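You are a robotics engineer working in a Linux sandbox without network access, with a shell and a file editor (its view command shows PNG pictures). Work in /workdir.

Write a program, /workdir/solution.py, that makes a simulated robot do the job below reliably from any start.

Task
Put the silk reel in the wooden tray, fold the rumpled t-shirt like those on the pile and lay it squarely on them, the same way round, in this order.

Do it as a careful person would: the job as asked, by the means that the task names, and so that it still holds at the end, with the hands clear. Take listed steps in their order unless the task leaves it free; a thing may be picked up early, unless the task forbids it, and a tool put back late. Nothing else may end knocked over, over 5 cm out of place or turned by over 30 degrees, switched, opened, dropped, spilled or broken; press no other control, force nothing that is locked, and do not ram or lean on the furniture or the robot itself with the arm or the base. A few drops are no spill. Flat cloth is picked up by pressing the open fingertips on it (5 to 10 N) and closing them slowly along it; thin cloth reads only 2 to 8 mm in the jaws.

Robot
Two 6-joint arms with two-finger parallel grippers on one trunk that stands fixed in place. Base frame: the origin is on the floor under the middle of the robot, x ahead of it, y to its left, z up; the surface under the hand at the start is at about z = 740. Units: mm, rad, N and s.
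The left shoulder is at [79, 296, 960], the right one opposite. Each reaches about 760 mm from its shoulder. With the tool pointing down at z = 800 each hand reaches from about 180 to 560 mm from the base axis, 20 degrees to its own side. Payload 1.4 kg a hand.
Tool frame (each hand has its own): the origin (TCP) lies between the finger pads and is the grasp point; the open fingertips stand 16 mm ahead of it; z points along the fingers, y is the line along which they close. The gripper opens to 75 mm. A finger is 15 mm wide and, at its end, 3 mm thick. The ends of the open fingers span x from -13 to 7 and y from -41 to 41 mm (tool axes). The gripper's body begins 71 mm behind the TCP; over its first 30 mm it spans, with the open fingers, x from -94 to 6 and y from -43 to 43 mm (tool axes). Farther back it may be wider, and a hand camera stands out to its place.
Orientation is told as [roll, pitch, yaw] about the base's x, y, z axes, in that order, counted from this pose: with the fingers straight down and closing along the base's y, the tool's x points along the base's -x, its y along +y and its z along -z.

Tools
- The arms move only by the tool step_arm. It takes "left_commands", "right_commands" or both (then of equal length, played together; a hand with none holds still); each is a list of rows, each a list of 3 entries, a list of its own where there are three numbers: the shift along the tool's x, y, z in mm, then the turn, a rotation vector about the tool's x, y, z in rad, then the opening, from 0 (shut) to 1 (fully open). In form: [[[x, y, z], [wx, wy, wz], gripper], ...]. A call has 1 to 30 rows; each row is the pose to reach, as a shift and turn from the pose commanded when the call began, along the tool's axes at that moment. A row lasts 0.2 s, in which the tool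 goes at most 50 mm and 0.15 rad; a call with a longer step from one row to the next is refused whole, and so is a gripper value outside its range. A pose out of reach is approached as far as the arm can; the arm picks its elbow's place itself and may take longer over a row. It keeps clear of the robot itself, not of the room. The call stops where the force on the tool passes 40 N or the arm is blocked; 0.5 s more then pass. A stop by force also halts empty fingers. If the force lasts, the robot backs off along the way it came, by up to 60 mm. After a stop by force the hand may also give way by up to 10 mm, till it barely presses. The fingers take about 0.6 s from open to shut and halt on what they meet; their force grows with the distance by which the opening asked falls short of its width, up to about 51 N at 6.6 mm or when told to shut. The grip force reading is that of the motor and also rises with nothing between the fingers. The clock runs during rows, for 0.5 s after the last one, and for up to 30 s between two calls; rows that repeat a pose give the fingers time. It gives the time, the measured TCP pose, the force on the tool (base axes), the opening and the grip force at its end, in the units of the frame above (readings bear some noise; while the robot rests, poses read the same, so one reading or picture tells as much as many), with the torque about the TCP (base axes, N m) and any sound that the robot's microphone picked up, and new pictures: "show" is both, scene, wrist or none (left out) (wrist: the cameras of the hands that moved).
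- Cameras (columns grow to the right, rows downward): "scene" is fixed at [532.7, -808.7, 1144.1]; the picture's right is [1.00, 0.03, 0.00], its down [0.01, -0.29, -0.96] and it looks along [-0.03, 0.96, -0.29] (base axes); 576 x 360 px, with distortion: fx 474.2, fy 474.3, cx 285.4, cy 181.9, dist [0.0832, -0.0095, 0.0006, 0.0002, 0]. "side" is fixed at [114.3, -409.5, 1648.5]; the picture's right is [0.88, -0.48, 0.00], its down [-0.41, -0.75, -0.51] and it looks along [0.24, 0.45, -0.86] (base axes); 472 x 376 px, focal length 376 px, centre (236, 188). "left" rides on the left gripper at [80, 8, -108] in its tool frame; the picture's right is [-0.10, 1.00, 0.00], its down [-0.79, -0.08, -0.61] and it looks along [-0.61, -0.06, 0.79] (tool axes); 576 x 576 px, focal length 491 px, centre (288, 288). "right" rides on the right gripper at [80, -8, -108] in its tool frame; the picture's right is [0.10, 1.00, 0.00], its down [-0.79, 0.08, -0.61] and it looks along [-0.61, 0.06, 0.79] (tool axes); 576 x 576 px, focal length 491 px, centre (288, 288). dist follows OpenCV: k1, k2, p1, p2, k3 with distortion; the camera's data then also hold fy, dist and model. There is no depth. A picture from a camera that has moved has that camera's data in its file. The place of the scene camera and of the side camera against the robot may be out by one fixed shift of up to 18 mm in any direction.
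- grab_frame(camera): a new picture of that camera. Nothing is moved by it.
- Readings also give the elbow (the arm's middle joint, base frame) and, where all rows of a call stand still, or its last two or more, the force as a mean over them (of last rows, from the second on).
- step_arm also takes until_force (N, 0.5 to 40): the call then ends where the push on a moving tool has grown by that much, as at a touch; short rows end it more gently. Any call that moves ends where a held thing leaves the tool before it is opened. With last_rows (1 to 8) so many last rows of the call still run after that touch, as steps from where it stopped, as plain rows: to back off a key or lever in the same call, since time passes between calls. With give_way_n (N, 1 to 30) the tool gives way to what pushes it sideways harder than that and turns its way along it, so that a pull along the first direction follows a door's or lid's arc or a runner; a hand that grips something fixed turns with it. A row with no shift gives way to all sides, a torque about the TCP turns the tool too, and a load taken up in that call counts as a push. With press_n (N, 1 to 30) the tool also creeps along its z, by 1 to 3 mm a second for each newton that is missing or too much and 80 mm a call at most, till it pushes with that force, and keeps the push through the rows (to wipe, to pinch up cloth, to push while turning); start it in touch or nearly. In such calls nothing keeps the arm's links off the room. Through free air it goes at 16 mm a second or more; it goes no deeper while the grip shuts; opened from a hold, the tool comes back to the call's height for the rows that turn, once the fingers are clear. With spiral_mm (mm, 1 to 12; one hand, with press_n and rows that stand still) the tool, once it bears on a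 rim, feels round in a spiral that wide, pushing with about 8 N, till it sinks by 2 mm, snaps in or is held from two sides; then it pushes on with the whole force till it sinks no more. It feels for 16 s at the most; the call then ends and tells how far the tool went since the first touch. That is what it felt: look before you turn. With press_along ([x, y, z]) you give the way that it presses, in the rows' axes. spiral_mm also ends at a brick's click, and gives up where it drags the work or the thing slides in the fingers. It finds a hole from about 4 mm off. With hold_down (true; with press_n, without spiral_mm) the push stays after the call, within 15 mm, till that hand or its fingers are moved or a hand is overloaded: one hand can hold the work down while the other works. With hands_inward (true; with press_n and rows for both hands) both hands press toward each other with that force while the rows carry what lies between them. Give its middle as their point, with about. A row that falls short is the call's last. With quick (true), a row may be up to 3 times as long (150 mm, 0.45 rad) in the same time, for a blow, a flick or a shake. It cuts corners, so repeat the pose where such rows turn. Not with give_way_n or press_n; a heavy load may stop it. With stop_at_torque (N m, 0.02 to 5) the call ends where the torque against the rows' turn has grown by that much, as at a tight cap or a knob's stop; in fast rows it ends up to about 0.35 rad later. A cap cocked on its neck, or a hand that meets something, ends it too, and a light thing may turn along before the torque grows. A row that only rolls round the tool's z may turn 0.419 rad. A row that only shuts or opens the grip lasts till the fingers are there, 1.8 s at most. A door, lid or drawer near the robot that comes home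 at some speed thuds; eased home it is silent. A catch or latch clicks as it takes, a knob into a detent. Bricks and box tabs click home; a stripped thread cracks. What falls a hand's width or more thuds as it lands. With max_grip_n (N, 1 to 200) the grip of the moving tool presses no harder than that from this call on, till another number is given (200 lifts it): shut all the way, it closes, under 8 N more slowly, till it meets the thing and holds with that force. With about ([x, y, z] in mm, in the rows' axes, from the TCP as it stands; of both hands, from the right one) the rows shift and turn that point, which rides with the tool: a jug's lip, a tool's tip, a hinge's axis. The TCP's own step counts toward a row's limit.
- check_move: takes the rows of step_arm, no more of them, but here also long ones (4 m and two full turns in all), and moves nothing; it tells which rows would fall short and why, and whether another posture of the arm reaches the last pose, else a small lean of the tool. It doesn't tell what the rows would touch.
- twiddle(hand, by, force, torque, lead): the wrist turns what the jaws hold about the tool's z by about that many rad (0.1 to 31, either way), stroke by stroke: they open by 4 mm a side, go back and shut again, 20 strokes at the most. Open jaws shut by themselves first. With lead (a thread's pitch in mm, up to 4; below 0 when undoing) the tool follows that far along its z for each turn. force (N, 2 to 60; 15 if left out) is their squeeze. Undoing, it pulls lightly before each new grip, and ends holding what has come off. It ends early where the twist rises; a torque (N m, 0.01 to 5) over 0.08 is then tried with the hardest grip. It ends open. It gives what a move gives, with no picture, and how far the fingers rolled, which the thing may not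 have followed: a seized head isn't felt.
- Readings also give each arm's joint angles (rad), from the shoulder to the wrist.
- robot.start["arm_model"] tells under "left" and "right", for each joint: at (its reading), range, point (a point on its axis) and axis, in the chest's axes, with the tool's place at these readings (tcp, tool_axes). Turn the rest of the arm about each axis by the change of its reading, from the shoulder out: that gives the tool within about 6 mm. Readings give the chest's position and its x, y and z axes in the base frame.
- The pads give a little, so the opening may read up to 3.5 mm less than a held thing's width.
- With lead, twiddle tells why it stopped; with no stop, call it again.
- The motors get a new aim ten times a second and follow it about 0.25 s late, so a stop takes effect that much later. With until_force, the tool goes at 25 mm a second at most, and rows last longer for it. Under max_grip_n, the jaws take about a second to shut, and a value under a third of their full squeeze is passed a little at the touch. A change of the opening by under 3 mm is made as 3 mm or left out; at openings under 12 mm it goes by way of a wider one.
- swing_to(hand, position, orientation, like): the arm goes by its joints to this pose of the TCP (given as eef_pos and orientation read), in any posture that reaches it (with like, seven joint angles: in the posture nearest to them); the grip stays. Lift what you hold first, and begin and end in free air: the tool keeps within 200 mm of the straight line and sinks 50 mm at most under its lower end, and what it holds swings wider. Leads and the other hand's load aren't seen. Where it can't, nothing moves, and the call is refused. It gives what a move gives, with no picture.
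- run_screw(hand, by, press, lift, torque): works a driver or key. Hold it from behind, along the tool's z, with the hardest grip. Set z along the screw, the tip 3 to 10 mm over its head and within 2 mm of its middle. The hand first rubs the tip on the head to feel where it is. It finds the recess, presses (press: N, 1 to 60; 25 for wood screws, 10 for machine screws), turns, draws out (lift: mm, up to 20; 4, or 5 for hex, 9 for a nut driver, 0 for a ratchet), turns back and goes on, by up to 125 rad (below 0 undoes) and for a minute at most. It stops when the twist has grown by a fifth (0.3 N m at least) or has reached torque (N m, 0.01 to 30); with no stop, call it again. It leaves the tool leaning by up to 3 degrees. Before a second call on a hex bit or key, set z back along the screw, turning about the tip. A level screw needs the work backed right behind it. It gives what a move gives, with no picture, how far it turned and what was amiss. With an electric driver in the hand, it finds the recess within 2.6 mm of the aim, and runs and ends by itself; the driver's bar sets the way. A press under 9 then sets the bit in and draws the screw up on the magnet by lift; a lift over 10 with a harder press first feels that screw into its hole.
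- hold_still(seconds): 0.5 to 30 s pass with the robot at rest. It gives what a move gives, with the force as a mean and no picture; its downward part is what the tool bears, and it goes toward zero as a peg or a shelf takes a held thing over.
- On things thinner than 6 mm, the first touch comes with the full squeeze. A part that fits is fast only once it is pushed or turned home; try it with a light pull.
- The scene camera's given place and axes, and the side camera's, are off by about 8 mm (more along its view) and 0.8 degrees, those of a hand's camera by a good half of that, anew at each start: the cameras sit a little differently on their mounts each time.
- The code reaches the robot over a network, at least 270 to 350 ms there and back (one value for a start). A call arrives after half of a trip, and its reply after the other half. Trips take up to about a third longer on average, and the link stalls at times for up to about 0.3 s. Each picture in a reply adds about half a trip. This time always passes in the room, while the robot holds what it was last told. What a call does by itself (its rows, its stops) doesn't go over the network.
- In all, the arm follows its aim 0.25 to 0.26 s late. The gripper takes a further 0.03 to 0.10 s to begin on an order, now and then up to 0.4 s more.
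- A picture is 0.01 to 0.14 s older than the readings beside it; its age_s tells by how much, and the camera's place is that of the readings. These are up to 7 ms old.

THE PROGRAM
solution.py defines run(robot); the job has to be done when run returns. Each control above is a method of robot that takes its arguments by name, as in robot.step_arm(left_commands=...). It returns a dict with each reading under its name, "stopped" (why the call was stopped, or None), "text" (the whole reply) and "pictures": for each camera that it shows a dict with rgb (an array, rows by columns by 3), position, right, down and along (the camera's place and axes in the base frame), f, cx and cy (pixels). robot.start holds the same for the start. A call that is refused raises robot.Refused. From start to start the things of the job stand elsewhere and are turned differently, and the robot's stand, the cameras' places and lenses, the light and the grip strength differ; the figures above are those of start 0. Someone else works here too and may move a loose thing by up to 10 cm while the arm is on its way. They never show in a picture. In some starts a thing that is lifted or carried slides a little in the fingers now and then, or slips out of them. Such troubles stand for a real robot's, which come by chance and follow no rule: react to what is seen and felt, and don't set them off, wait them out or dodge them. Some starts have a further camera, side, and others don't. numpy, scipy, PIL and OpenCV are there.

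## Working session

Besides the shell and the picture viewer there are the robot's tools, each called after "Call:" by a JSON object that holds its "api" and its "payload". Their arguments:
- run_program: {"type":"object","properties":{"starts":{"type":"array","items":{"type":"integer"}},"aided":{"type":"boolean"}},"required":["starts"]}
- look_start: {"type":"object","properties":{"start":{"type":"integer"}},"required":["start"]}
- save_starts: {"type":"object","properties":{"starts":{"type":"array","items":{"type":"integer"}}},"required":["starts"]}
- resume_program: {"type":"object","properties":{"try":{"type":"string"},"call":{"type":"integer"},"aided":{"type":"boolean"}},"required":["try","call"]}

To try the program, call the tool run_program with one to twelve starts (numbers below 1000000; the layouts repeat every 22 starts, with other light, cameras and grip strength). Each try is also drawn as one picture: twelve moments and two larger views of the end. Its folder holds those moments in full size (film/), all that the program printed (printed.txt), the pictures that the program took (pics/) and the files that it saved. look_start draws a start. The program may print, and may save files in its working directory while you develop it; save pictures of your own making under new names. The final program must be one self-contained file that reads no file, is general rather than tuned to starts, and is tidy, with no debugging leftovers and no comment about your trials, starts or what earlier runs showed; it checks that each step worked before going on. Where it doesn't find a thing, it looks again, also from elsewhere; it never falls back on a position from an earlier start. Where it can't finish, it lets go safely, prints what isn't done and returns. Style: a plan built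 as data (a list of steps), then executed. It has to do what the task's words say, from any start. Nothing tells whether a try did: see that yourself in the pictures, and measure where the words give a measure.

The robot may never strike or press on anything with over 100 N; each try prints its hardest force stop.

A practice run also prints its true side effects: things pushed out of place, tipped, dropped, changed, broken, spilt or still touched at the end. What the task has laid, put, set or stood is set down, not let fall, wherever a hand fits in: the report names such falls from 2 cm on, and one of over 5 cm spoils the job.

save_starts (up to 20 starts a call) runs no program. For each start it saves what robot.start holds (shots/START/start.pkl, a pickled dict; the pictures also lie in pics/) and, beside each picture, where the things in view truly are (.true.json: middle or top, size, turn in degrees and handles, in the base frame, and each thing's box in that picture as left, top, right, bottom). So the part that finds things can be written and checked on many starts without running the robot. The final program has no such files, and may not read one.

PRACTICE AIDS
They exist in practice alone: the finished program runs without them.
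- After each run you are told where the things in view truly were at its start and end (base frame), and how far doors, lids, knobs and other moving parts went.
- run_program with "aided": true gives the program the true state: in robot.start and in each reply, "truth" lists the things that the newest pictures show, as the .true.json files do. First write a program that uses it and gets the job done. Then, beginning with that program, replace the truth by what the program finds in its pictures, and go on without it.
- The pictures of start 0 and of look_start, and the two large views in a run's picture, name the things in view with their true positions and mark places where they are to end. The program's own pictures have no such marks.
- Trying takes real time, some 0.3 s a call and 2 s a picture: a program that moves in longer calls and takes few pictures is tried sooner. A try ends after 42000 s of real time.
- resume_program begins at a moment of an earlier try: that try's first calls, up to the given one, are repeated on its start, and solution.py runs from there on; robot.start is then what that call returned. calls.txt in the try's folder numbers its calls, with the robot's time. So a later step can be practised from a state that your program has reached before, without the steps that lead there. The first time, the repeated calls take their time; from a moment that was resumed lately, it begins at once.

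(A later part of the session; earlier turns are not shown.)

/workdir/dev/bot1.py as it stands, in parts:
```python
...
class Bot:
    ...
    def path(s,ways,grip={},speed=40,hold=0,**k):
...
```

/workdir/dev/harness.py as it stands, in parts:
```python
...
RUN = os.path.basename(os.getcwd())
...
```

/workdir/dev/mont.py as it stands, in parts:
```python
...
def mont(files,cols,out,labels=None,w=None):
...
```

Call:
{"api": "run_program", "payload": {"starts": [15,37,59,81,103,16,38,60,0,6], "aided": true}}

```text
start 15: the program ran to its end; ended at 89 s after 45 calls; force stops 0; side effects: none; picture: runs/008_start15/film.png
truly, at the start (base frame, mm): silk reel middle [532.0, -309.0, 761.0], turned 12.0 degrees; wooden tray top [266.0, 271.0, 744.0], turned -117.0 degrees; rumpled t-shirt middle [411.0, 54.0, 748.0], its own corners (two of the hem, then the upper outer ends) [[331.0, 202.0, 742.0], [216.0, -26.0, 742.0], [467.0, -183.0, 743.0], [458.0, 255.0, 741.0]], the middle of its top edge [586.0, 55.0, 742.0], 67% lying open; wooden tray middle [266.0, 271.0, 750.0], turned -117.0 degrees; folded yellow t-shirt middle [338.0, -367.0, 771.0], turned -89.0 degrees; folded yellow t-shirt middle [349.0, -374.0, 750.0], turned -91.0 degrees
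truly, at the end (base frame, mm): silk reel middle [532.0, -309.0, 761.0], turned 12.0 degrees; wooden tray top [266.0, 271.0, 744.0], turned -117.0 degrees; rumpled t-shirt middle [430.0, -58.0, 775.0], its own corners (two of the hem, then the upper outer ends) [[417.0, -12.0, 741.0], [383.0, -140.0, 742.0], [447.0, -45.0, 744.0], [400.0, -78.0, 741.0]], the middle of its top edge [474.0, -82.0, 741.0], 16% lying open; folded yellow t-shirt middle [338.0, -367.0, 771.0], turned -89.0 degrees; folded yellow t-shirt middle [349.0, -374.0, 750.0], turned -91.0 degrees; wooden tray middle [266.0, 271.0, 750.0], turned -117.0 degrees; neck disc middle [319.0, -655.0, 744.0], turned -90.0 degrees; shoulder piece middle [222.0, -655.0, 753.0], turned -77.0 degrees

start 37: the program ran to its end; ended at 83 s after 45 calls; force stops 0; side effects: none; picture: runs/008_start37/film.png
truly, at the start (base frame, mm): silk reel middle [532.0, -309.0, 761.0], turned 12.0 degrees; wooden tray top [266.0, 271.0, 744.0], turned -117.0 degrees; rumpled t-shirt middle [411.0, 54.0, 748.0], its own corners (two of the hem, then the upper outer ends) [[331.0, 202.0, 742.0], [216.0, -26.0, 742.0], [467.0, -183.0, 743.0], [458.0, 255.0, 741.0]], the middle of its top edge [586.0, 55.0, 742.0], 67% lying open; wooden tray middle [266.0, 271.0, 750.0], turned -117.0 degrees; folded yellow t-shirt middle [338.0, -367.0, 771.0], turned -89.0 degrees; folded yellow t-shirt middle [349.0, -374.0, 750.0], turned -91.0 degrees
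truly, at the end (base frame, mm): silk reel middle [532.0, -309.0, 761.0], turned 12.0 degrees; wooden tray top [266.0, 271.0, 744.0], turned -117.0 degrees; rumpled t-shirt middle [428.0, -86.0, 771.0], its own corners (two of the hem, then the upper outer ends) [[409.0, -6.0, 742.0], [419.0, -103.0, 741.0], [473.0, -23.0, 756.0], [416.0, -16.0, 741.0]], the middle of its top edge [489.0, -60.0, 742.0], 20% lying open; folded yellow t-shirt middle [338.0, -367.0, 771.0], turned -89.0 degrees; folded yellow t-shirt middle [349.0, -374.0, 750.0], turned -91.0 degrees; wooden tray middle [266.0, 271.0, 750.0], turned -117.0 degrees; shoulder piece middle [222.0, -655.0, 753.0], turned -77.0 degrees

start 59: the program ran to its end; ended at 97 s after 47 calls; force stops 0; side effects: none; picture: runs/008_start59/film.png
truly, at the start (base frame, mm): silk reel middle [532.0, -309.0, 761.0], turned 12.0 degrees; wooden tray top [266.0, 271.0, 744.0], turned -117.0 degrees; rumpled t-shirt middle [411.0, 54.0, 748.0], its own corners (two of the hem, then the upper outer ends) [[331.0, 202.0, 742.0], [216.0, -26.0, 742.0], [467.0, -183.0, 743.0], [458.0, 255.0, 741.0]], the middle of its top edge [586.0, 55.0, 742.0], 67% lying open; folded yellow t-shirt middle [338.0, -367.0, 771.0], turned -89.0 degrees; folded yellow t-shirt middle [349.0, -374.0, 750.0], turned -91.0 degrees; wooden tray middle [266.0, 271.0, 750.0], turned -117.0 degrees; neck disc middle [319.0, -655.0, 744.0], turned -90.0 degrees
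truly, at the end (base frame, mm): silk reel middle [532.0, -309.0, 761.0], turned 12.0 degrees; rumpled t-shirt middle [431.0, -33.0, 749.0], its own corners (two of the hem, then the upper outer ends) [[207.0, -53.0, 742.0], [201.0, -61.0, 745.0], [546.0, 13.0, 745.0], [553.0, -7.0, 741.0]], the middle of its top edge [623.0, -27.0, 742.0], 42% lying open; folded yellow t-shirt middle [338.0, -367.0, 771.0], turned -89.0 degrees; folded yellow t-shirt middle [349.0, -374.0, 750.0], turned -91.0 degrees; wooden tray middle [266.0, 271.0, 750.0], turned -117.0 degrees

start 81: the program ran to its end; ended at 93 s after 45 calls; force stops 0; side effects: none; picture: runs/008_start81/film.png
truly, at the start (base frame, mm): silk reel middle [532.0, -309.0, 761.0], turned 12.0 degrees; wooden tray top [266.0, 271.0, 744.0], turned -117.0 degrees; rumpled t-shirt middle [411.0, 54.0, 748.0], its own corners (two of the hem, then the upper outer ends) [[331.0, 202.0, 742.0], [216.0, -26.0, 742.0], [467.0, -183.0, 743.0], [458.0, 255.0, 741.0]], the middle of its top edge [586.0, 55.0, 742.0], 67% lying open; wooden tray middle [266.0, 271.0, 750.0], turned -117.0 degrees; folded yellow t-shirt middle [338.0, -367.0, 771.0], turned -89.0 degrees; folded yellow t-shirt middle [349.0, -374.0, 750.0], turned -91.0 degrees
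truly, at the end (base frame, mm): silk reel middle [532.0, -309.0, 761.0], turned 12.0 degrees; wooden tray top [266.0, 271.0, 744.0], turned -117.0 degrees; rumpled t-shirt middle [458.0, -367.0, 797.0], its own corners (two of the hem, then the upper outer ends) [[420.0, -268.0, 757.0], [452.0, -417.0, 780.0], [482.0, -364.0, 777.0], [448.0, -283.0, 773.0]], the middle of its top edge [495.0, -404.0, 742.0], 20% lying open; folded yellow t-shirt middle [338.0, -367.0, 771.0], turned -89.0 degrees; folded yellow t-shirt middle [349.0, -374.0, 750.0], turned -91.0 degrees; wooden tray middle [266.0, 271.0, 750.0], turned -117.0 degrees

start 103: the program ran to its end; ended at 107 s after 45 calls; force stops 0; side effects: none; picture: runs/008_start103/film.png
truly, at the start (base frame, mm): silk reel middle [532.0, -309.0, 761.0], turned 12.0 degrees; wooden tray top [266.0, 271.0, 744.0], turned -117.0 degrees; rumpled t-shirt middle [411.0, 54.0, 748.0], its own corners (two of the hem, then the upper outer ends) [[331.0, 202.0, 742.0], [216.0, -26.0, 742.0], [467.0, -183.0, 743.0], [458.0, 255.0, 741.0]], the middle of its top edge [586.0, 55.0, 742.0], 67% lying open; folded yellow t-shirt middle [338.0, -367.0, 771.0], turned -89.0 degrees; wooden tray middle [266.0, 271.0, 750.0], turned -117.0 degrees; folded yellow t-shirt middle [349.0, -374.0, 750.0], turned -91.0 degrees; neck disc middle [319.0, -655.0, 744.0], turned -90.0 degrees
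truly, at the end (base frame, mm): silk reel middle [532.0, -309.0, 761.0], turned 12.0 degrees; wooden tray top [266.0, 271.0, 744.0], turned -117.0 degrees; rumpled t-shirt middle [327.0, -367.0, 802.0], its own corners (two of the hem, then the upper outer ends) [[409.0, -325.0, 789.0], [348.0, -422.0, 783.0], [371.0, -367.0, 818.0], [432.0, -346.0, 782.0]], the middle of its top edge [430.0, -383.0, 794.0], 25% lying open; folded yellow t-shirt middle [338.0, -367.0, 771.0], turned -89.0 degrees; folded yellow t-shirt middle [349.0, -374.0, 750.0], turned -91.0 degrees; wooden tray middle [266.0, 271.0, 750.0], turned -117.0 degrees

start 16: the program ran to its end; ended at 98 s after 45 calls; force stops 0; side effects: none; picture: runs/008_start16/film.png
truly, at the start (base frame, mm): silk reel middle [577.0, -325.0, 761.0], turned -42.0 degrees; wooden tray top [349.0, 303.0, 744.0], turned -107.0 degrees; rumpled t-shirt middle [424.0, -47.0, 748.0], its own corners (two of the hem, then the upper outer ends) [[344.0, 101.0, 742.0], [229.0, -127.0, 742.0], [480.0, -284.0, 743.0], [471.0, 154.0, 741.0]], the middle of its top edge [599.0, -46.0, 742.0], 67% lying open; folded yellow t-shirt middle [338.0, -417.0, 771.0], turned -89.0 degrees; folded yellow t-shirt middle [349.0, -424.0, 750.0], turned -91.0 degrees; wooden tray middle [349.0, 303.0, 750.0], turned -107.0 degrees
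truly, at the end (base frame, mm): silk reel middle [577.0, -325.0, 761.0], turned -42.0 degrees; wooden tray top [349.0, 303.0, 744.0], turned -107.0 degrees; rumpled t-shirt middle [351.0, -421.0, 797.0], its own corners (two of the hem, then the upper outer ends) [[462.0, -505.0, 759.0], [357.0, -380.0, 783.0], [421.0, -452.0, 804.0], [463.0, -479.0, 770.0]], the middle of its top edge [448.0, -382.0, 783.0], 29% lying open; folded yellow t-shirt middle [338.0, -417.0, 771.0], turned -89.0 degrees; wooden tray middle [349.0, 303.0, 750.0], turned -107.0 degrees

start 38: the program ran to its end; ended at 90 s after 45 calls; force stops 0; side effects: none; picture: runs/008_start38/film.png
truly, at the start (base frame, mm): silk reel middle [577.0, -325.0, 761.0], turned -42.0 degrees; wooden tray top [349.0, 303.0, 744.0], turned -107.0 degrees; rumpled t-shirt middle [424.0, -47.0, 748.0], its own corners (two of the hem, then the upper outer ends) [[344.0, 101.0, 742.0], [229.0, -127.0, 742.0], [480.0, -284.0, 743.0], [471.0, 154.0, 741.0]], the middle of its top edge [599.0, -46.0, 742.0], 67% lying open; folded yellow t-shirt middle [338.0, -417.0, 771.0], turned -89.0 degrees; wooden tray middle [349.0, 303.0, 750.0], turned -107.0 degrees; folded yellow t-shirt middle [349.0, -424.0, 750.0], turned -91.0 degrees; shoulder piece middle [222.0, -705.0, 753.0], turned -77.0 degrees
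truly, at the end (base frame, mm): silk reel middle [577.0, -325.0, 761.0], turned -42.0 degrees; wooden tray top [349.0, 303.0, 744.0], turned -107.0 degrees; rumpled t-shirt middle [455.0, -115.0, 768.0], its own corners (two of the hem, then the upper outer ends) [[420.0, -179.0, 742.0], [388.0, -100.0, 741.0], [542.0, -165.0, 741.0], [444.0, -91.0, 741.0]], the middle of its top edge [453.0, -35.0, 742.0], 22% lying open; folded yellow t-shirt middle [338.0, -417.0, 771.0], turned -89.0 degrees; wooden tray middle [349.0, 303.0, 750.0], turned -107.0 degrees; folded yellow t-shirt middle [349.0, -424.0, 750.0], turned -91.0 degrees

start 60: the program ran to its end; ended at 91 s after 45 calls; force stops 0; side effects: none; picture: runs/008_start60/film.png
truly, at the start (base frame, mm): silk reel middle [577.0, -325.0, 761.0], turned -42.0 degrees; wooden tray top [349.0, 303.0, 744.0], turned -107.0 degrees; rumpled t-shirt middle [424.0, -47.0, 748.0], its own corners (two of the hem, then the upper outer ends) [[344.0, 101.0, 742.0], [229.0, -127.0, 742.0], [480.0, -284.0, 743.0], [471.0, 154.0, 741.0]], the middle of its top edge [599.0, -46.0, 742.0], 67% lying open; folded yellow t-shirt middle [338.0, -417.0, 771.0], turned -89.0 degrees; folded yellow t-shirt middle [349.0, -424.0, 750.0], turned -91.0 degrees; wooden tray middle [349.0, 303.0, 750.0], turned -107.0 degrees
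truly, at the end (base frame, mm): silk reel middle [577.0, -325.0, 761.0], turned -42.0 degrees; wooden tray top [349.0, 303.0, 744.0], turned -107.0 degrees; rumpled t-shirt middle [457.0, -175.0, 766.0], its own corners (two of the hem, then the upper outer ends) [[366.0, -104.0, 744.0], [423.0, -294.0, 742.0], [457.0, -182.0, 743.0], [432.0, -30.0, 741.0]], the middle of its top edge [508.0, -228.0, 742.0], 24% lying open; folded yellow t-shirt middle [338.0, -417.0, 771.0], turned -89.0 degrees; wooden tray middle [349.0, 303.0, 750.0], turned -107.0 degrees; folded yellow t-shirt middle [349.0, -424.0, 750.0], turned -91.0 degrees

start 0: the program ran to its end; ended at 90 s after 45 calls; force stops 0; side effects: none; picture: runs/008_start0/film.png
truly, at the start (base frame, mm): silk reel middle [666.0, -145.0, 761.0], turned -50.0 degrees; wooden tray top [285.0, 405.0, 744.0], turned -107.0 degrees; rumpled t-shirt middle [372.0, 119.0, 748.0], its own corners (two of the hem, then the upper outer ends) [[300.0, 270.0, 742.0], [173.0, 49.0, 742.0], [415.0, -121.0, 743.0], [429.0, 317.0, 741.0]], the middle of its top edge [547.0, 110.0, 742.0], 67% lying open; folded yellow t-shirt middle [338.0, -267.0, 771.0], turned -89.0 degrees; folded yellow t-shirt middle [349.0, -274.0, 750.0], turned -91.0 degrees; neck disc middle [319.0, -555.0, 744.0], turned -90.0 degrees; wooden tray middle [285.0, 405.0, 750.0], turned -107.0 degrees
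truly, at the end (base frame, mm): silk reel middle [666.0, -145.0, 761.0], turned -50.0 degrees; wooden tray top [285.0, 405.0, 744.0], turned -107.0 degrees; rumpled t-shirt middle [410.0, -45.0, 759.0], its own corners (two of the hem, then the upper outer ends) [[198.0, -44.0, 747.0], [222.0, -97.0, 742.0], [468.0, -77.0, 749.0], [502.0, -57.0, 741.0]], the middle of its top edge [593.0, -53.0, 759.0], 25% lying open; folded yellow t-shirt middle [339.0, -266.0, 771.0], turned -89.0 degrees; folded yellow t-shirt middle [349.0, -274.0, 750.0], turned -91.0 degrees; wooden tray middle [285.0, 405.0, 750.0], turned -107.0 degrees

start 6: the program ran to its end; ended at 91 s after 47 calls; force stops 0; side effects: none; picture: runs/008_start6/film.png
truly, at the start (base frame, mm): silk reel middle [617.0, -86.0, 761.0], turned 133.0 degrees; wooden tray top [370.0, 437.0, 744.0], turned -100.0 degrees; rumpled t-shirt middle [404.0, 159.0, 748.0], its own corners (two of the hem, then the upper outer ends) [[305.0, 295.0, 742.0], [220.0, 55.0, 742.0], [489.0, -69.0, 743.0], [424.0, 364.0, 741.0]], the middle of its top edge [577.0, 181.0, 742.0], 67% lying open; folded yellow t-shirt middle [338.0, -267.0, 771.0], turned -89.0 degrees; folded yellow t-shirt middle [349.0, -274.0, 750.0], turned -91.0 degrees; neck disc middle [319.0, -555.0, 744.0], turned -90.0 degrees; shoulder piece middle [222.0, -555.0, 753.0], turned -77.0 degrees; wooden tray middle [370.0, 437.0, 750.0], turned -100.0 degrees; form slice middle [318.0, -672.0, 753.0], turned -95.0 degrees; form slice middle [418.0, -672.0, 753.0], turned -97.0 degrees
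truly, at the end (base frame, mm): silk reel middle [617.0, -86.0, 761.0], turned 133.0 degrees; wooden tray top [370.0, 437.0, 744.0], turned -100.0 degrees; rumpled t-shirt middle [405.0, 21.0, 764.0], its own corners (two of the hem, then the upper outer ends) [[393.0, 85.0, 742.0], [407.0, -85.0, 741.0], [364.0, -110.0, 741.0], [352.0, 207.0, 741.0]], the middle of its top edge [450.0, 41.0, 743.0], 27% lying open; folded yellow t-shirt middle [338.0, -267.0, 771.0], turned -89.0 degrees; folded yellow t-shirt middle [349.0, -274.0, 750.0], turned -91.0 degrees; wooden tray middle [370.0, 437.0, 750.0], turned -100.0 degrees; neck disc middle [319.0, -555.0, 744.0], turned -90.0 degrees; shoulder piece middle [222.0, -555.0, 753.0], turned -77.0 degrees; form slice middle [318.0, -672.0, 753.0], turned -95.0 degrees; bun foot middle [221.0, -672.0, 754.0], turned -78.0 degrees
```

```bash
cd /workdir/runs && cat ../dev/mont.py; ls 008_start15; cat 008_start15/log.txt | cut -c1-260
```

```text
import cv2,numpy as np,sys
def mont(files,cols,out,labels=None,w=None):
    ims=[cv2.imread(f) if isinstance(f,str) else f for f in files]
    if w: ims=[cv2.resize(i,(w,int(i.shape[0]*w/i.shape[1])),interpolation=cv2.INTER_AREA if w<i.shape[1] else cv2.INTER_CUBIC) for i in ims]
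    H=max(i.shape[0] for i in ims);W=max(i.shape[1] for i in ims)
    rows=(len(ims)+cols-1)//cols
    M=np.zeros((rows*H,cols*W,3),np.uint8)
    for k,i in enumerate(ims):
        r,c=divmod(k,cols); M[r*H:r*H+i.shape[0],c*W:c*W+i.shape[1]]=i
        if labels: cv2.putText(M,str(labels[k]),(c*W+4,r*H+18),0,0.6,(0,0,255),2)
    cv2.imwrite(out,M)
if __name__=='__main__':
    for j,rg in enumerate([range(0,12),range(12,24)]):
        mont([f'shots/{s}/pics/000_side.png' for s in rg],4,f'dev/side{j}.png',list(rg))
        mont([f'shots/{s}/pics/000_scene.png' for s in rg],3,f'dev/scene{j}.png',list(rg))
cal.pkl
calls.txt
film
film.png
log.txt
m_007_start.png
m_026_strip.png
o_025_strip.jpg
o_043_end.jpg
pics
printed.txt
rec.pkl
s_013_hang_side.jpg
s_014_hang_scene.jpg
s_016_turn_side.jpg
s_017_turn_scene.jpg
s_019_down_side.jpg
s_026_strip_scene.jpg
s_032_half_side.jpg
s_033_half_scene.jpg
s_035_over_side.jpg
s_036_over_scene.jpg
s_038_laid_side.jpg
s_044_end_side.jpg
s_045_end_scene.jpg
solution.py
('p', 32, 355, 30, 0)
1 step_arm real 2 t 2.5 l [289.8 331.9 951. ] w75.1 F[ 2.8 -1.1  0.4] r [ 288.9 -360.   950.2] w75.1 F[2.7 0.6 0.4]  
2 step_arm real 2 t 4.5 l [ 358.3  301.  1011.5] w75.1 F[-2.4  0.8 -1.7] r [ 353.7 -352.9 1012. ] w75.1 F[-1.  -1.  -0.3]  
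3 step_arm real 2 t 6.9 l [449.2 232.5 910.3] w75.1 F[-3.9  0.7 -2. ] r [ 450.2 -231.1  911.1] w75.1 F[-5.3 -0.5 -1.2]  
4 step_arm real 3 t 10.4 l [452.4 234.1 910.1] w75.1 F[-0.4  0.7 -0.3] r [ 451.9 -234.3  910.5] w75.1 F[-2.2 -1.7 -0.5]  
5 step_arm real 2 t 12.8 l [504.1 139.9 940.5] w75.1 F[-4.3  2.5 -2.1] r [ 505.1 -140.7  941.1] w75.1 F[-5.7 -2.5 -2.3]  
6 step_arm real 3 t 15.4 l [ 331.6  126.4 1009.9] w75.1 F[ 4.5 -1.7  1.8] r [ 331.5 -126.1 1010.7] w75.1 F[3.2 1.9 1.5]  
7 step_arm real 2 t 17.4 l [250.9 168.  951.9] w75.1 F[ 2.5 -1.7  0.5] r [ 251.3 -167.5  952. ] w75.1 F[3.2 0.9 0.5]  
matches 475
pinch {'right': (array([556. , -21.3, 740. ]), array([-2.2, 24. ])), 'left': (array([275.1,  30.1, 740. ]), array([-14.7,   0. ]))}
8 step_arm real 3 t 23.0 l [268.9  33.6 870.4] w32.2 F[ 2.4 -0.7  0.2] r [541.8 -26.  868.5] w32.5 F[-0.3  1.2  0.5]  
9 step_arm real 1 t 24.8 l [271.8  27.3 773.2] w32.2 F[1.  0.1 2.2] r [550.4 -24.5 778.1] w32.5 F[1.6 1.6 1. ]  
  over at {'right': array([ 2.8,  1.8, 22.3]), 'left': array([ 3.6, -2.3, 15.3])}
10 step_arm real 72 t 28.8 l [271.4  25.8 759.7] w2.6 F[-2.2  3.2 11.4] r [564.1 -17.1 756.9] w2.9 F[-5.  -2.4  7.8]  
  pressed at {'right': array([16.8,  9.4,  1.6]), 'left': array([ 3. , -3.9,  1.7])} [2.9, 2.6]
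11 step_arm real 46 t 30.7 l [266.4  32.1 796.9] w2.6 F[-2.4  2.6 -0.9] r [544.5 -28.6 786.1] w2.9 F[-1.7 -0.5 -1.2]  
  gap right [ -3.4  -2.5 -14.9] 2.9
  gap left [-2.2  2.6 -6.1] 2.6
carry [[array([ 0., 32.]), array([0., 0.])], [array([16., 44.]), array([-8., 32.])], [array([ 0., 60.]), array([-16.,  40.])]]
12 step_arm real 49 t 33.2 l [246.3 -16.3 984.3] w2.6 F[ 0.3  1.6 -2.2] r [581.3 -37.5 996.7] w2.6 F[6.6 5.  0.5]  {'left hand out of reach, approached as far as the arm can': 'row 8 (row 8: the arm would meet the other arm; short by 21.0 mm and 0.087 rad)'}
13 grab_frame real 7 t None   
14 grab_frame real 7 t None   
   TRUTH hang {'centre': [436.0, -16.0, 862.0], 'corners': [[538.0, 113.0, 742.0], [217.0, 26.0, 742.0], [217.0, -40.0, 951.0], [644.0, 0.0, 873.0]], 'top_z': 1001.0, 'own_corners': [[217.0, 26.0, 742.0], [219.0, -31.0, 917.0], [555.0, -72.0, 826.0], [549.0, 1
carry [[array([ 0., 52.]), array([-16.,  40.])], [array([ 0., 48.]), array([-8., 36.])], [array([16., 48.]), array([ 0., 16.])], [array([16., 52.]), array([ 0., 12.])]]
15 step_arm real 22 t 35.5 l [ 241.   -31.1 1017. ] w2.6 F[-0.9  4.4 -3.3] r [ 581.6  -58.5 1034.7] w2.6 F[-0.8  0.  -1.1]  {'left hand out of reach, approached as far as the arm can': 'row 2 (row 2: the arm would meet the other arm; short by 18.0 mm and 0.035
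16 grab_frame real 5 t None   
17 grab_frame real 8 t None   
   TRUTH turn {'centre': [435.0, -44.0, 896.0], 'corners': [[644.0, -32.0, 909.0], [219.0, -11.0, 945.0], [212.0, -57.0, 986.0], [644.0, -32.0, 909.0]], 'top_z': 1040.0, 'own_corners': [[218.0, -33.0, 756.0], [214.0, -49.0, 952.0], [552.0, -88.0, 864.0], [565.
carry [[array([16., 44.]), array([0., 4.])], [array([ 0., 32.]), array([0., 0.])], [array([ 0., 24.]), array([0., 0.])], [array([ 8., 20.]), array([ 0., -4.])]]
18 step_arm real 86 t 41.0 l [ 236.1 -102.4  770.7] w2.6 F[-4.8  7.   1.7] r [ 589.3 -108.2  777.5] w2.6 F[-10.8  -2.3   0. ]  
19 grab_frame real 9 t None   
   TRUTH down {'centre': [428.0, -34.0, 750.0], 'corners': [[625.0, 36.0, 745.0], [201.0, 44.0, 743.0], [205.0, -119.0, 746.0], [629.0, -97.0, 746.0]], 'top_z': 772.0, 'own_corners': [[204.0, -50.0, 742.0], [196.0, -75.0, 742.0], [541.0, 5.0, 748.0], [559.0, 2
20 step_arm real 35 t 42.7 l [ 235.6 -103.6  771. ] w26.4 F[-2.2  3.6  0.7] r [ 589.6 -108.4  777.7] w25.8 F[-5.5 -2.4  0. ]  
carry [[array([-0., -4.]), array([ 8., 24.])]]
21 step_arm real 20 t 44.0 l [232.1 -98.4 798.3] w26.4 F[-1.4  3.  -2.4] r [ 586.5 -110.   808.1] w25.8 F[ 2.3  0.7 -2.3]  {'left hand out of reach, approached as far as the arm can': 'row 2 (row 2: the arm would meet the other arm; short by 4.0 mm and 0.0 rad
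22 step_arm real 1 t 45.5 l [233.7 -61.7 913.1] w26.4 F[ 0.5 -0.8 -0.4] r [ 587.3 -147.9  909.7] w25.8 F[ 0.4  0.  -0.8]  
23 step_arm real 3 t 48.5 l [499.8 133.4 946.3] w74.8 F[-5.6  0.9 -2.2] r [ 504.5 -145.5  939.3] w74.8 F[4.3 0.7 0.7]  
24 step_arm real 2 t 50.3 l [417.8 129.5 965.8] w74.8 F[ 5.1 -0.6  1.3] r [ 421.1 -139.6  966.4] w74.8 F[5.1 1.8 0.7]  {'right hand out of reach, approached as far as the arm can': 'row 3 (row 3: joint 4 at its end (1 is at the shoulder); short by 5.0 mm and 0
25 step_arm real 2 t 52.5 l [294.1 131.8 980.9] w74.8 F[ 2.  -2.2  2.4] r [ 294.9 -139.3  983.7] w74.8 F[3.1 1.1 0.4]  
26 grab_frame real 1 t None   
   TRUTH strip {'centre': [428.0, -33.0, 749.0], 'corners': [[625.0, 38.0, 743.0], [202.0, 45.0, 742.0], [206.0, -122.0, 753.0], [608.0, -117.0, 750.0]], 'top_z': 769.0, 'own_corners': [[204.0, -49.0, 742.0], [196.0, -73.0, 742.0], [541.0, 6.0, 748.0], [559.0,
strip 196.0 636.0 -106.0 50.0
pinch {'left': (array([410.,  38., 740.]), array([-90.,  24.])), 'right': (array([410., -94., 740.]), array([90., 28.]))}
27 step_arm real 2 t 56.4 l [410.3  39.4 881.2] w37.7 F[-0.4 -0.3  1.1] r [ 404.2 -106.4  875.9] w37.7 F[2.3 1.  2.2]  
28 step_arm real 1 t 58.2 l [413.3  36.8 788.7] w37.7 F[-0.3 -0.8  1.9] r [ 405.7 -105.5  783.4] w37.7 F[1.2 0.1 2.7]  
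  over at {'left': array([ 5.5, -4.2, 32.7]), 'right': array([ 1.5,  5.3, 31.4])}
29 step_arm real 223 t 67.5 l [419.6  30.8 759.9] w5.5 F[-2.3  1.   8. ] r [410.4 -98.5 755.1] w5.2 F[-2.6 -1.2 10.2]  
  pressed at {'left': array([ 11.8, -10.6,   4. ]), 'right': array([ 6.1, 12.7,  3.8])} [5.5, 5.2]
30 step_arm real 39 t 69.3 l [407.1  38.8 802.2] w5.5 F[-0.8  0.  -1.5] r [ 400.2 -105.5  798.6] w5.2 F[ 3.3  1.8 -2.2]  
  gap left [-1.  -2.4  1.3] 5.5
  gap right [-4.2  5.5  1.6] 5.2
carry [[array([-90.,  24.]), array([90., 28.])], [array([-90.,  28.]), array([90., 28.])]]
31 step_arm real 49 t 72.7 l [ 423.8   42.6 1050.7] w5.5 F[-4.9  1.8 -3.5] r [ 417.8 -106.1 1046.2] w5.2 F[-5.2 -0.3 -3.7]  
32 grab_frame real 6 t None   
33 grab_frame real 7 t None   
   TRUTH half {'centre': [420.0, -23.0, 936.0], 'corners': [[376.0, 43.0, 845.0], [360.0, -76.0, 849.0], [453.0, -115.0, 848.0], [466.0, 66.0, 843.0]], 'top_z': 1051.0, 'own_corners': [[405.0, 10.0, 822.0], [398.0, -81.0, 831.0], [438.0, 14.0, 887.0], [401.0, 
carry [[array([-74.,  80.]), array([ 98., -20.])]]
34 step_arm real 20 t 74.8 l [ 429.1   20.3 1052.7] w5.5 F[-3.6  2.2 -2. ] r [ 420.  -115.5 1045.3] w5.2 F[-2.8 -1.5 -2.4]  {'right hand out of reach, approached as far as the arm can': 'row 1 (row 1: joint 4 at its end (1 is at the shoulder); short by 19.0 mm
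35 grab_frame real 5 t None   
36 grab_frame real 6 t None   
   TRUTH over {'centre': [427.0, -37.0, 936.0], 'corners': [[379.0, 33.0, 851.0], [365.0, -88.0, 846.0], [458.0, -128.0, 848.0], [487.0, 49.0, 851.0]], 'top_z': 1051.0, 'own_corners': [[419.0, 4.0, 824.0], [403.0, -96.0, 829.0], [445.0, -1.0, 883.0], [407.0, -
carry [[array([-74.,  76.]), array([98., -8.])], [array([-82.,  64.]), array([82., 20.])], [array([-90.,  48.]), array([82., 20.])], [array([-90.,  36.]), array([74., 20.])], [array([-90.,  40.]), array([74., 16.])]]
37 step_arm real 18 t 77.1 l [ 432.5  -13.7 1047.2] w5.2 F[-1.2  1.9 -0.4] r [ 422.6 -134.  1035.2] w5.2 F[ 2.6  0.8 -0.5]  {'right hand out of reach, approached as far as the arm can': 'row 2 (row 2: joint 4 at its end (1 is at the shoulder); short by 19.0 mm
38 grab_frame real 5 t None   
   TRUTH laid {'centre': [427.0, -62.0, 928.0], 'corners': [[381.0, 13.0, 850.0], [365.0, -116.0, 836.0], [456.0, -147.0, 836.0], [509.0, 7.0, 848.0]], 'top_z': 1047.0, 'own_corners': [[424.0, -16.0, 819.0], [400.0, -126.0, 819.0], [444.0, -26.0, 870.0], [401.
39 step_arm real 14 t 78.8 l [ 433.5  -14.6 1042.4] w26.4 F[ 2.  -0.5  0.7] r [ 421.4 -134.5 1036.3] w26.1 F[4.  1.3 2.4]  
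carry [[array([-87.,  52.]), array([82., 44.])]]
40 step_arm real 11 t 80.2 l [ 432.2  -15.6 1107.3] w26.4 F[ 4.  -2.6  2.2] r [ 418.9 -137.4 1096.8] w26.1 F[-1.7 -0.9 -2.8]  
41 step_arm real 2 t 81.4 l [ 436.2   22.1 1107. ] w26.4 F[ 2.7 -2.7  2.8] r [ 422.2 -178.  1100.6] w26.1 F[ 6.1 -0.9  3. ]  
42 step_arm real 3 t 85.2 l [359.6 288.5 990.1] w74.8 F[ 3.1 -0.7  0.2] r [ 347.9 -354.8 1000.1] w74.8 F[ 2.8 -0.2  0.3]  
43 step_arm real 2 t 87.4 l [359.5 288.6 990.1] w74.8 F[ 3.3 -0.5  1.2] r [ 460.3 -375.6  967.4] w74.8 F[-6.5  0.8 -2.3]  
44 grab_frame real 1 t None   
45 grab_frame real 1 t None   
   TRUTH end {'centre': [430.0, -58.0, 775.0], 'corners': [[371.0, 18.0, 782.0], [353.0, -140.0, 743.0], [468.0, -162.0, 752.0], [501.0, 8.0, 744.0]], 'top_z': 856.0, 'own_corners': [[417.0, -12.0, 741.0], [383.0, -140.0, 742.0], [447.0, -45.0, 744.0], [400.0,
```

```bash
cd /workdir/runs && cat > ../dev/mm.py <<'E'
import sys,glob,os
sys.path.insert(0,'/workdir/dev')
from mont import mont
# usage: mm.py RUN pattern cols width [out]
run,pat,cols,w=sys.argv[1],sys.argv[2],int(sys.argv[3]),int(sys.argv[4])
files=[];labels=[]
for d in sorted(glob.glob('/workdir/runs/%s_start*'%run),key=lambda d:int(d.split('start')[1])):
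    for p in pat.split(','):
        for f in sorted(glob.glob(d+'/'+p)):
            files.append(f);labels.append(d.split('start')[1]+' '+os.path.basename(f)[2:-4])
mont(files,cols,sys.argv[5] if len(sys.argv)>5 else '/workdir/dev/t.png',labels,w)
print(len(files))
E
python3 ../dev/mm.py 008 'o_*_strip.jpg' 5 400; grep -c "out of reach" 008_*/log.txt; grep "out of reach" 008_*/log.txt | sed -e 's/step_arm.*{/ /' | cut -c1-220
```

```text
10
008_start0/log.txt:2
008_start103/log.txt:3
008_start15/log.txt:6
008_start16/log.txt:4
008_start37/log.txt:6
008_start38/log.txt:6
008_start59/log.txt:6
008_start6/log.txt:6
008_start60/log.txt:6
008_start81/log.txt:6
008_start0/log.txt:15  'left hand out of reach, approached as far as the arm can': 'row 6 (row 6: the arm would meet the other arm; short by 20.0 mm and 0.035 rad)', 'the right forearm leant on something, up to 4 N': ''}
008_start0/log.txt:18  'left hand out of reach, approached as far as the arm can': 'row 1 (row 1: the arm would meet the other arm; short by 12.0 mm and 0.017 rad)', 'right hand out of reach, approached as far as the arm
008_start103/log.txt:12  'left hand out of reach, approached as far as the arm can': 'row 8 (row 8: the arm would meet the other arm; short by 26.0 mm and 0.105 rad)'}
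008_start103/log.txt:15  'left hand out of reach, approached as far as the arm can': 'row 2 (row 2: the arm would meet the other arm; short by 11.0 mm and 0.017 rad)'}
008_start103/log.txt:18  'left hand out of reach, approached as far as the arm can': 'row 10 (row 10: the arm would meet the other arm; short by 6.0 mm and 0.017 rad)'}
008_start15/log.txt:12  'left hand out of reach, approached as far as the arm can': 'row 8 (row 8: the arm would meet the other arm; short by 21.0 mm and 0.087 rad)'}
008_start15/log.txt:15  'left hand out of reach, approached as far as the arm can': 'row 2 (row 2: the arm would meet the other arm; short by 18.0 mm and 0.035 rad)'}
008_start15/log.txt:21  'left hand out of reach, approached as far as the arm can': 'row 2 (row 2: the arm would meet the other arm; short by 4.0 mm and 0.0 rad)'}
008_start15/log.txt:24  'right hand out of reach, approached as far as the arm can': 'row 3 (row 3: joint 4 at its end (1 is at the shoulder); short by 5.0 mm and 0.017 rad)'}
008_start15/log.txt:34  'right hand out of reach, approached as far as the arm can': 'row 1 (row 1: joint 4 at its end (1 is at the shoulder); short by 19.0 mm and 0.052 rad)'}
008_start15/log.txt:37  'right hand out of reach, approached as far as the arm can': 'row 2 (row 2: joint 4 at its end (1 is at the shoulder); short by 19.0 mm and 0.035 rad)'}
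008_start16/log.txt:8  'left hand out of reach, approached as far as the arm can': 'row 9 (row 9: the arm would meet the other arm; short by 6.0 mm and 0.017 rad)'}
008_start16/log.txt:12  'left hand out of reach, approached as far as the arm can': 'row 5 (row 5: the arm would meet the other arm; short by 25.0 mm and 0.105 rad)'}
008_start16/log.txt:15  'left hand out of reach, approached as far as the arm can': 'row 2 (row 2: the arm would meet the other arm; short by 20.0 mm and 0.052 rad)'}
008_start16/log.txt:18  'right hand out of reach, approached as far as the arm can': 'row 5 (row 5: the arm would meet the other arm; short by 18.0 mm and 0.035 rad)'}
008_start37/log.txt:12  'left hand out of reach, approached as far as the arm can': 'row 7 (row 7: the arm would meet the other arm; short by 12.0 mm and 0.035 rad)'}
008_start37/log.txt:15  'left hand out of reach, approached as far as the arm can': 'row 2 (row 2: the arm would meet the other arm; short by 18.0 mm and 0.052 rad)'}
008_start37/log.txt:21  'left hand out of reach, approached as far as the arm can': 'row 2 (row 2: the arm would meet the other arm; short by 6.0 mm and 0.0 rad)'}
008_start37/log.txt:24  'right hand out of reach, approached as far as the arm can': 'row 3 (row 3: joint 4 at its end (1 is at the shoulder); short by 7.0 mm and 0.035 rad)'}
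008_start37/log.txt:34  'right hand out of reach, approached as far as the arm can': 'row 1 (row 1: joint 4 at its end (1 is at the shoulder); short by 7.0 mm and 0.017 rad)'}
008_start37/log.txt:37  'right hand out of reach, approached as far as the arm can': 'row 1 (row 1: joint 4 at its end (1 is at the shoulder); short by 10.0 mm and 0.017 rad)'}
008_start38/log.txt:12  'left hand out of reach, approached as far as the arm can': 'row 5 (row 5: the arm would meet the other arm; short by 21.0 mm and 0.087 rad)'}
008_start38/log.txt:15  'left hand out of reach, approached as far as the arm can': 'row 2 (row 2: the arm would meet the other arm; short by 19.0 mm and 0.052 rad)'}
008_start38/log.txt:18  'right hand out of reach, approached as far as the arm can': 'row 7 (row 7: the arm would meet the other arm; short by 4.0 mm and 0.0 rad)'}
008_start38/log.txt:21  'left hand out of reach, approached as far as the arm can': 'row 1 (row 1: the arm would meet the other arm; short by 17.0 mm and 0.052 rad)'}
008_start38/log.txt:34  'right hand out of reach, approached as far as the arm can': 'row 4 (row 4: joint 4 at its end (1 is at the shoulder); short by 20.0 mm and 0.052 rad)'}
008_start38/log.txt:37  'right hand out of reach, approached as far as the arm can': 'row 2 (row 2: joint 4 at its end (1 is at the shoulder); short by 10.0 mm and 0.017 rad)'}
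008_start59/log.txt:13  'left hand out of reach, approached as far as the arm can': 'row 8 (row 8: the arm would meet the other arm; short by 24.0 mm and 0.087 rad)'}
008_start59/log.txt:16  'left hand out of reach, approached as far as the arm can': 'row 3 (row 3: the arm would meet the other arm; short by 16.0 mm and 0.035 rad)'}
008_start59/log.txt:19  'left hand out of reach, approached as far as the arm can': 'row 20 (row 20: the arm would meet the other arm; short by 4.0 mm and 0.017 rad)'}
008_start59/log.txt:22  'left hand out of reach, approached as far as the arm can': 'row 2 (row 2: the arm would meet the other arm; short by 13.0 mm and 0.0 rad)'}
008_start59/log.txt:36  'right hand out of reach, approached as far as the arm can': 'row 1 (row 1: joint 4 at its end (1 is at the shoulder); short by 7.0 mm and 0.017 rad)'}
008_start59/log.txt:39  'right hand out of reach, approached as far as the arm can': 'row 2 (row 2: joint 4 at its end (1 is at the shoulder); short by 20.0 mm and 0.035 rad)'}
008_start6/log.txt:8  'left hand out of reach, approached as far as the arm can': 'row 8 (row 8: the arm would meet the other arm; short by 6.0 mm and 0.017 rad)', 'right hand out of reach, approached as far as the arm c
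008_start6/log.txt:9  'right hand out of reach, approached as far as the arm can': 'row 1 (row 1: the arm would meet the other arm; short by 16.0 mm and 0.052 rad)'}
008_start6/log.txt:10  'right hand out of reach, approached as far as the arm can': "row 3 (row 3: the arm would meet the robot's body; short by 0.0 mm and 0.0 rad)"}
008_start6/log.txt:12  'right hand out of reach, approached as far as the arm can': 'row 2 (row 2: the arm would meet the other arm; short by 15.0 mm and 0.052 rad)'}
008_start6/log.txt:36  'right hand out of reach, approached as far as the arm can': 'row 3 (row 3: joint 4 at its end (1 is at the shoulder); short by 29.0 mm and 0.07 rad)'}
008_start6/log.txt:39  'right hand out of reach, approached as far as the arm can': 'row 4 (row 4: joint 4 at its end (1 is at the shoulder); short by 10.0 mm and 0.017 rad)'}
008_start60/log.txt:12  'left hand out of reach, approached as far as the arm can': 'row 5 (row 5: the arm would meet the other arm; short by 20.0 mm and 0.07 rad)'}
008_start60/log.txt:15  'left hand out of reach, approached as far as the arm can': 'row 1 (row 1: the arm would meet the other arm; short by 4.0 mm and 0.017 rad)'}
008_start60/log.txt:18  'left hand out of reach, approached as far as the arm can': 'row 12 (row 12: the arm would meet the other arm; short by 13.0 mm and 0.0 rad)'}
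008_start60/log.txt:21  'left hand out of reach, approached as far as the arm can': 'row 1 (row 1: the arm would meet the other arm; short by 4.0 mm and 0.0 rad)'}
008_start60/log.txt:34  'right hand out of reach, approached as far as the arm can': 'row 4 (row 4: joint 4 at its end (1 is at the shoulder); short by 20.0 mm and 0.035 rad)'}
008_start60/log.txt:37  'right hand out of reach, approached as far as the arm can': 'row 4 (row 4: joint 4 at its end (1 is at the shoulder); short by 20.0 mm and 0.035 rad)'}
008_start81/log.txt:12  'left hand out of reach, approached as far as the arm can': 'row 7 (row 7: the arm would meet the other arm; short by 4.0 mm and 0.017 rad)'}
008_start81/log.txt:15  'left hand out of reach, approached as far as the arm can': 'row 1 (row 1: the arm would meet the other arm; short by 13.0 mm and 0.035 rad)'}
008_start81/log.txt:18  'right hand out of reach, approached as far as the arm can': 'row 17 (row 17: the arm would meet the other arm; short by 5.0 mm and 0.035 rad)'}
008_start81/log.txt:21  'left hand out of reach, approached as far as the arm can': 'row 1 (row 1: the arm would meet the other arm; short by 13.0 mm and 0.0 rad)'}
008_start81/log.txt:37  'right hand out of reach, approached as far as the arm can': 'row 5 (row 5: joint 4 at its end (1 is at the shoulder); short by 15.0 mm and 0.122 rad)'}
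008_start81/log.txt:40  'right hand out of reach, approached as far as the arm can': 'row 2 (row 2: joint 4 at its end (1 is at the shoulder); short by 19.0 mm and 0.122 rad)'}
```

View /workdir/dev/t.png

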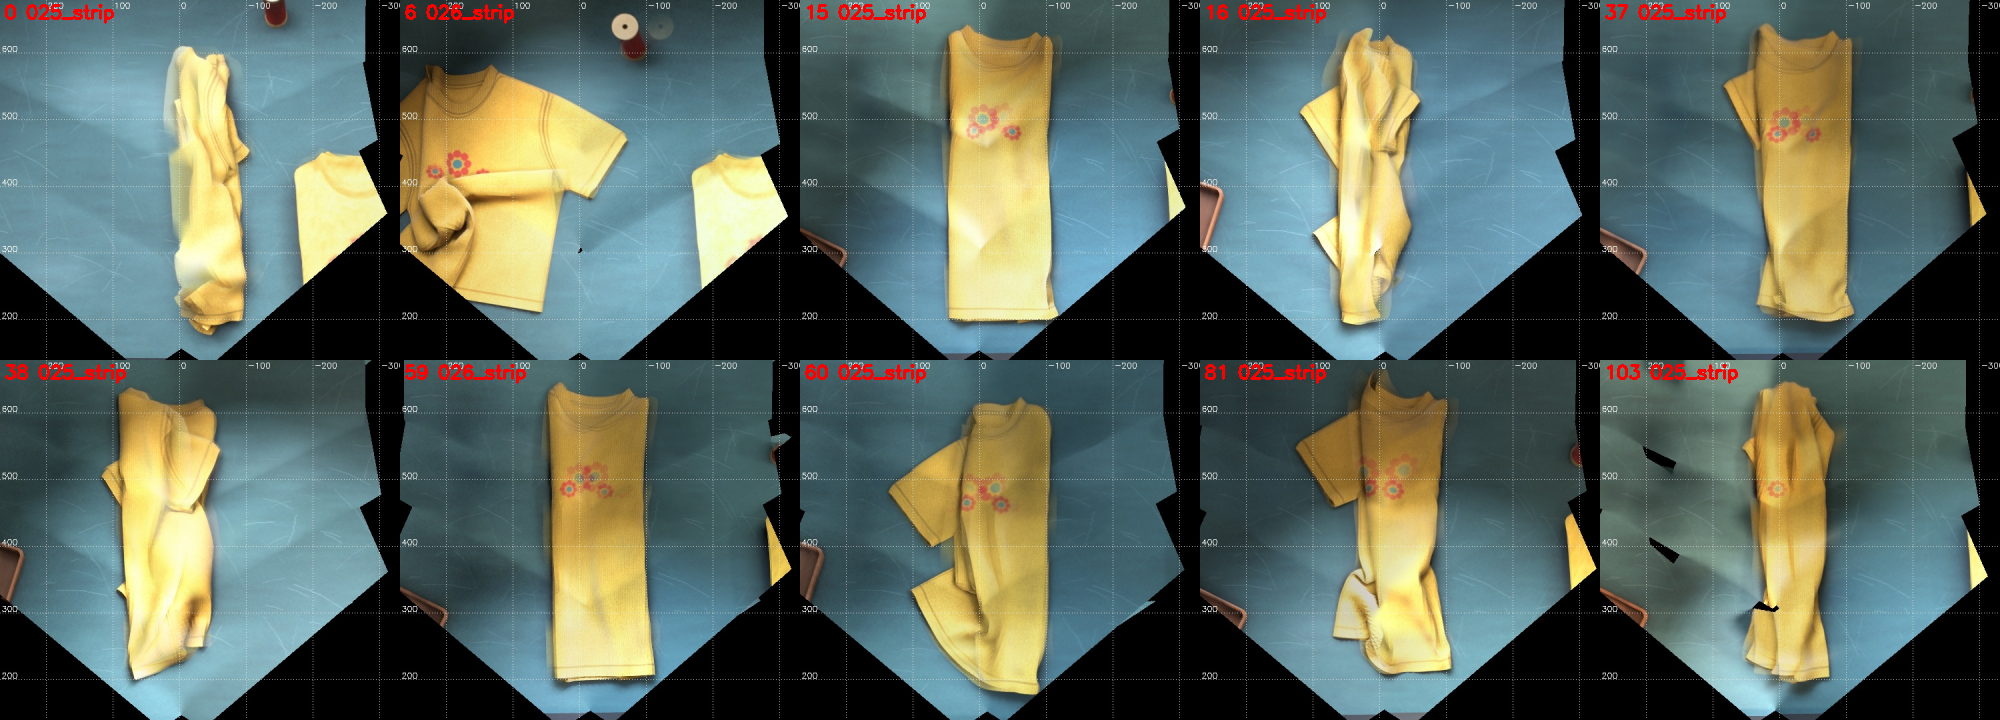

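```bash
cd /workdir/runs && python3 - <<'E'
import sys,glob
sys.path.insert(0,'/workdir/dev')
from mont import mont
f=[]
for s in (15,59,37):
    for p in ('s_*_turn_scene.jpg','s_*_half_scene.jpg','s_*_half_side.jpg'):
        g=glob.glob('008_start%d/%s'%(s,p)); f+=g[:1]
mont(f,3,'/workdir/dev/t.png',[x[9:] for x in f],620)
E
```

```text
(no output)
```

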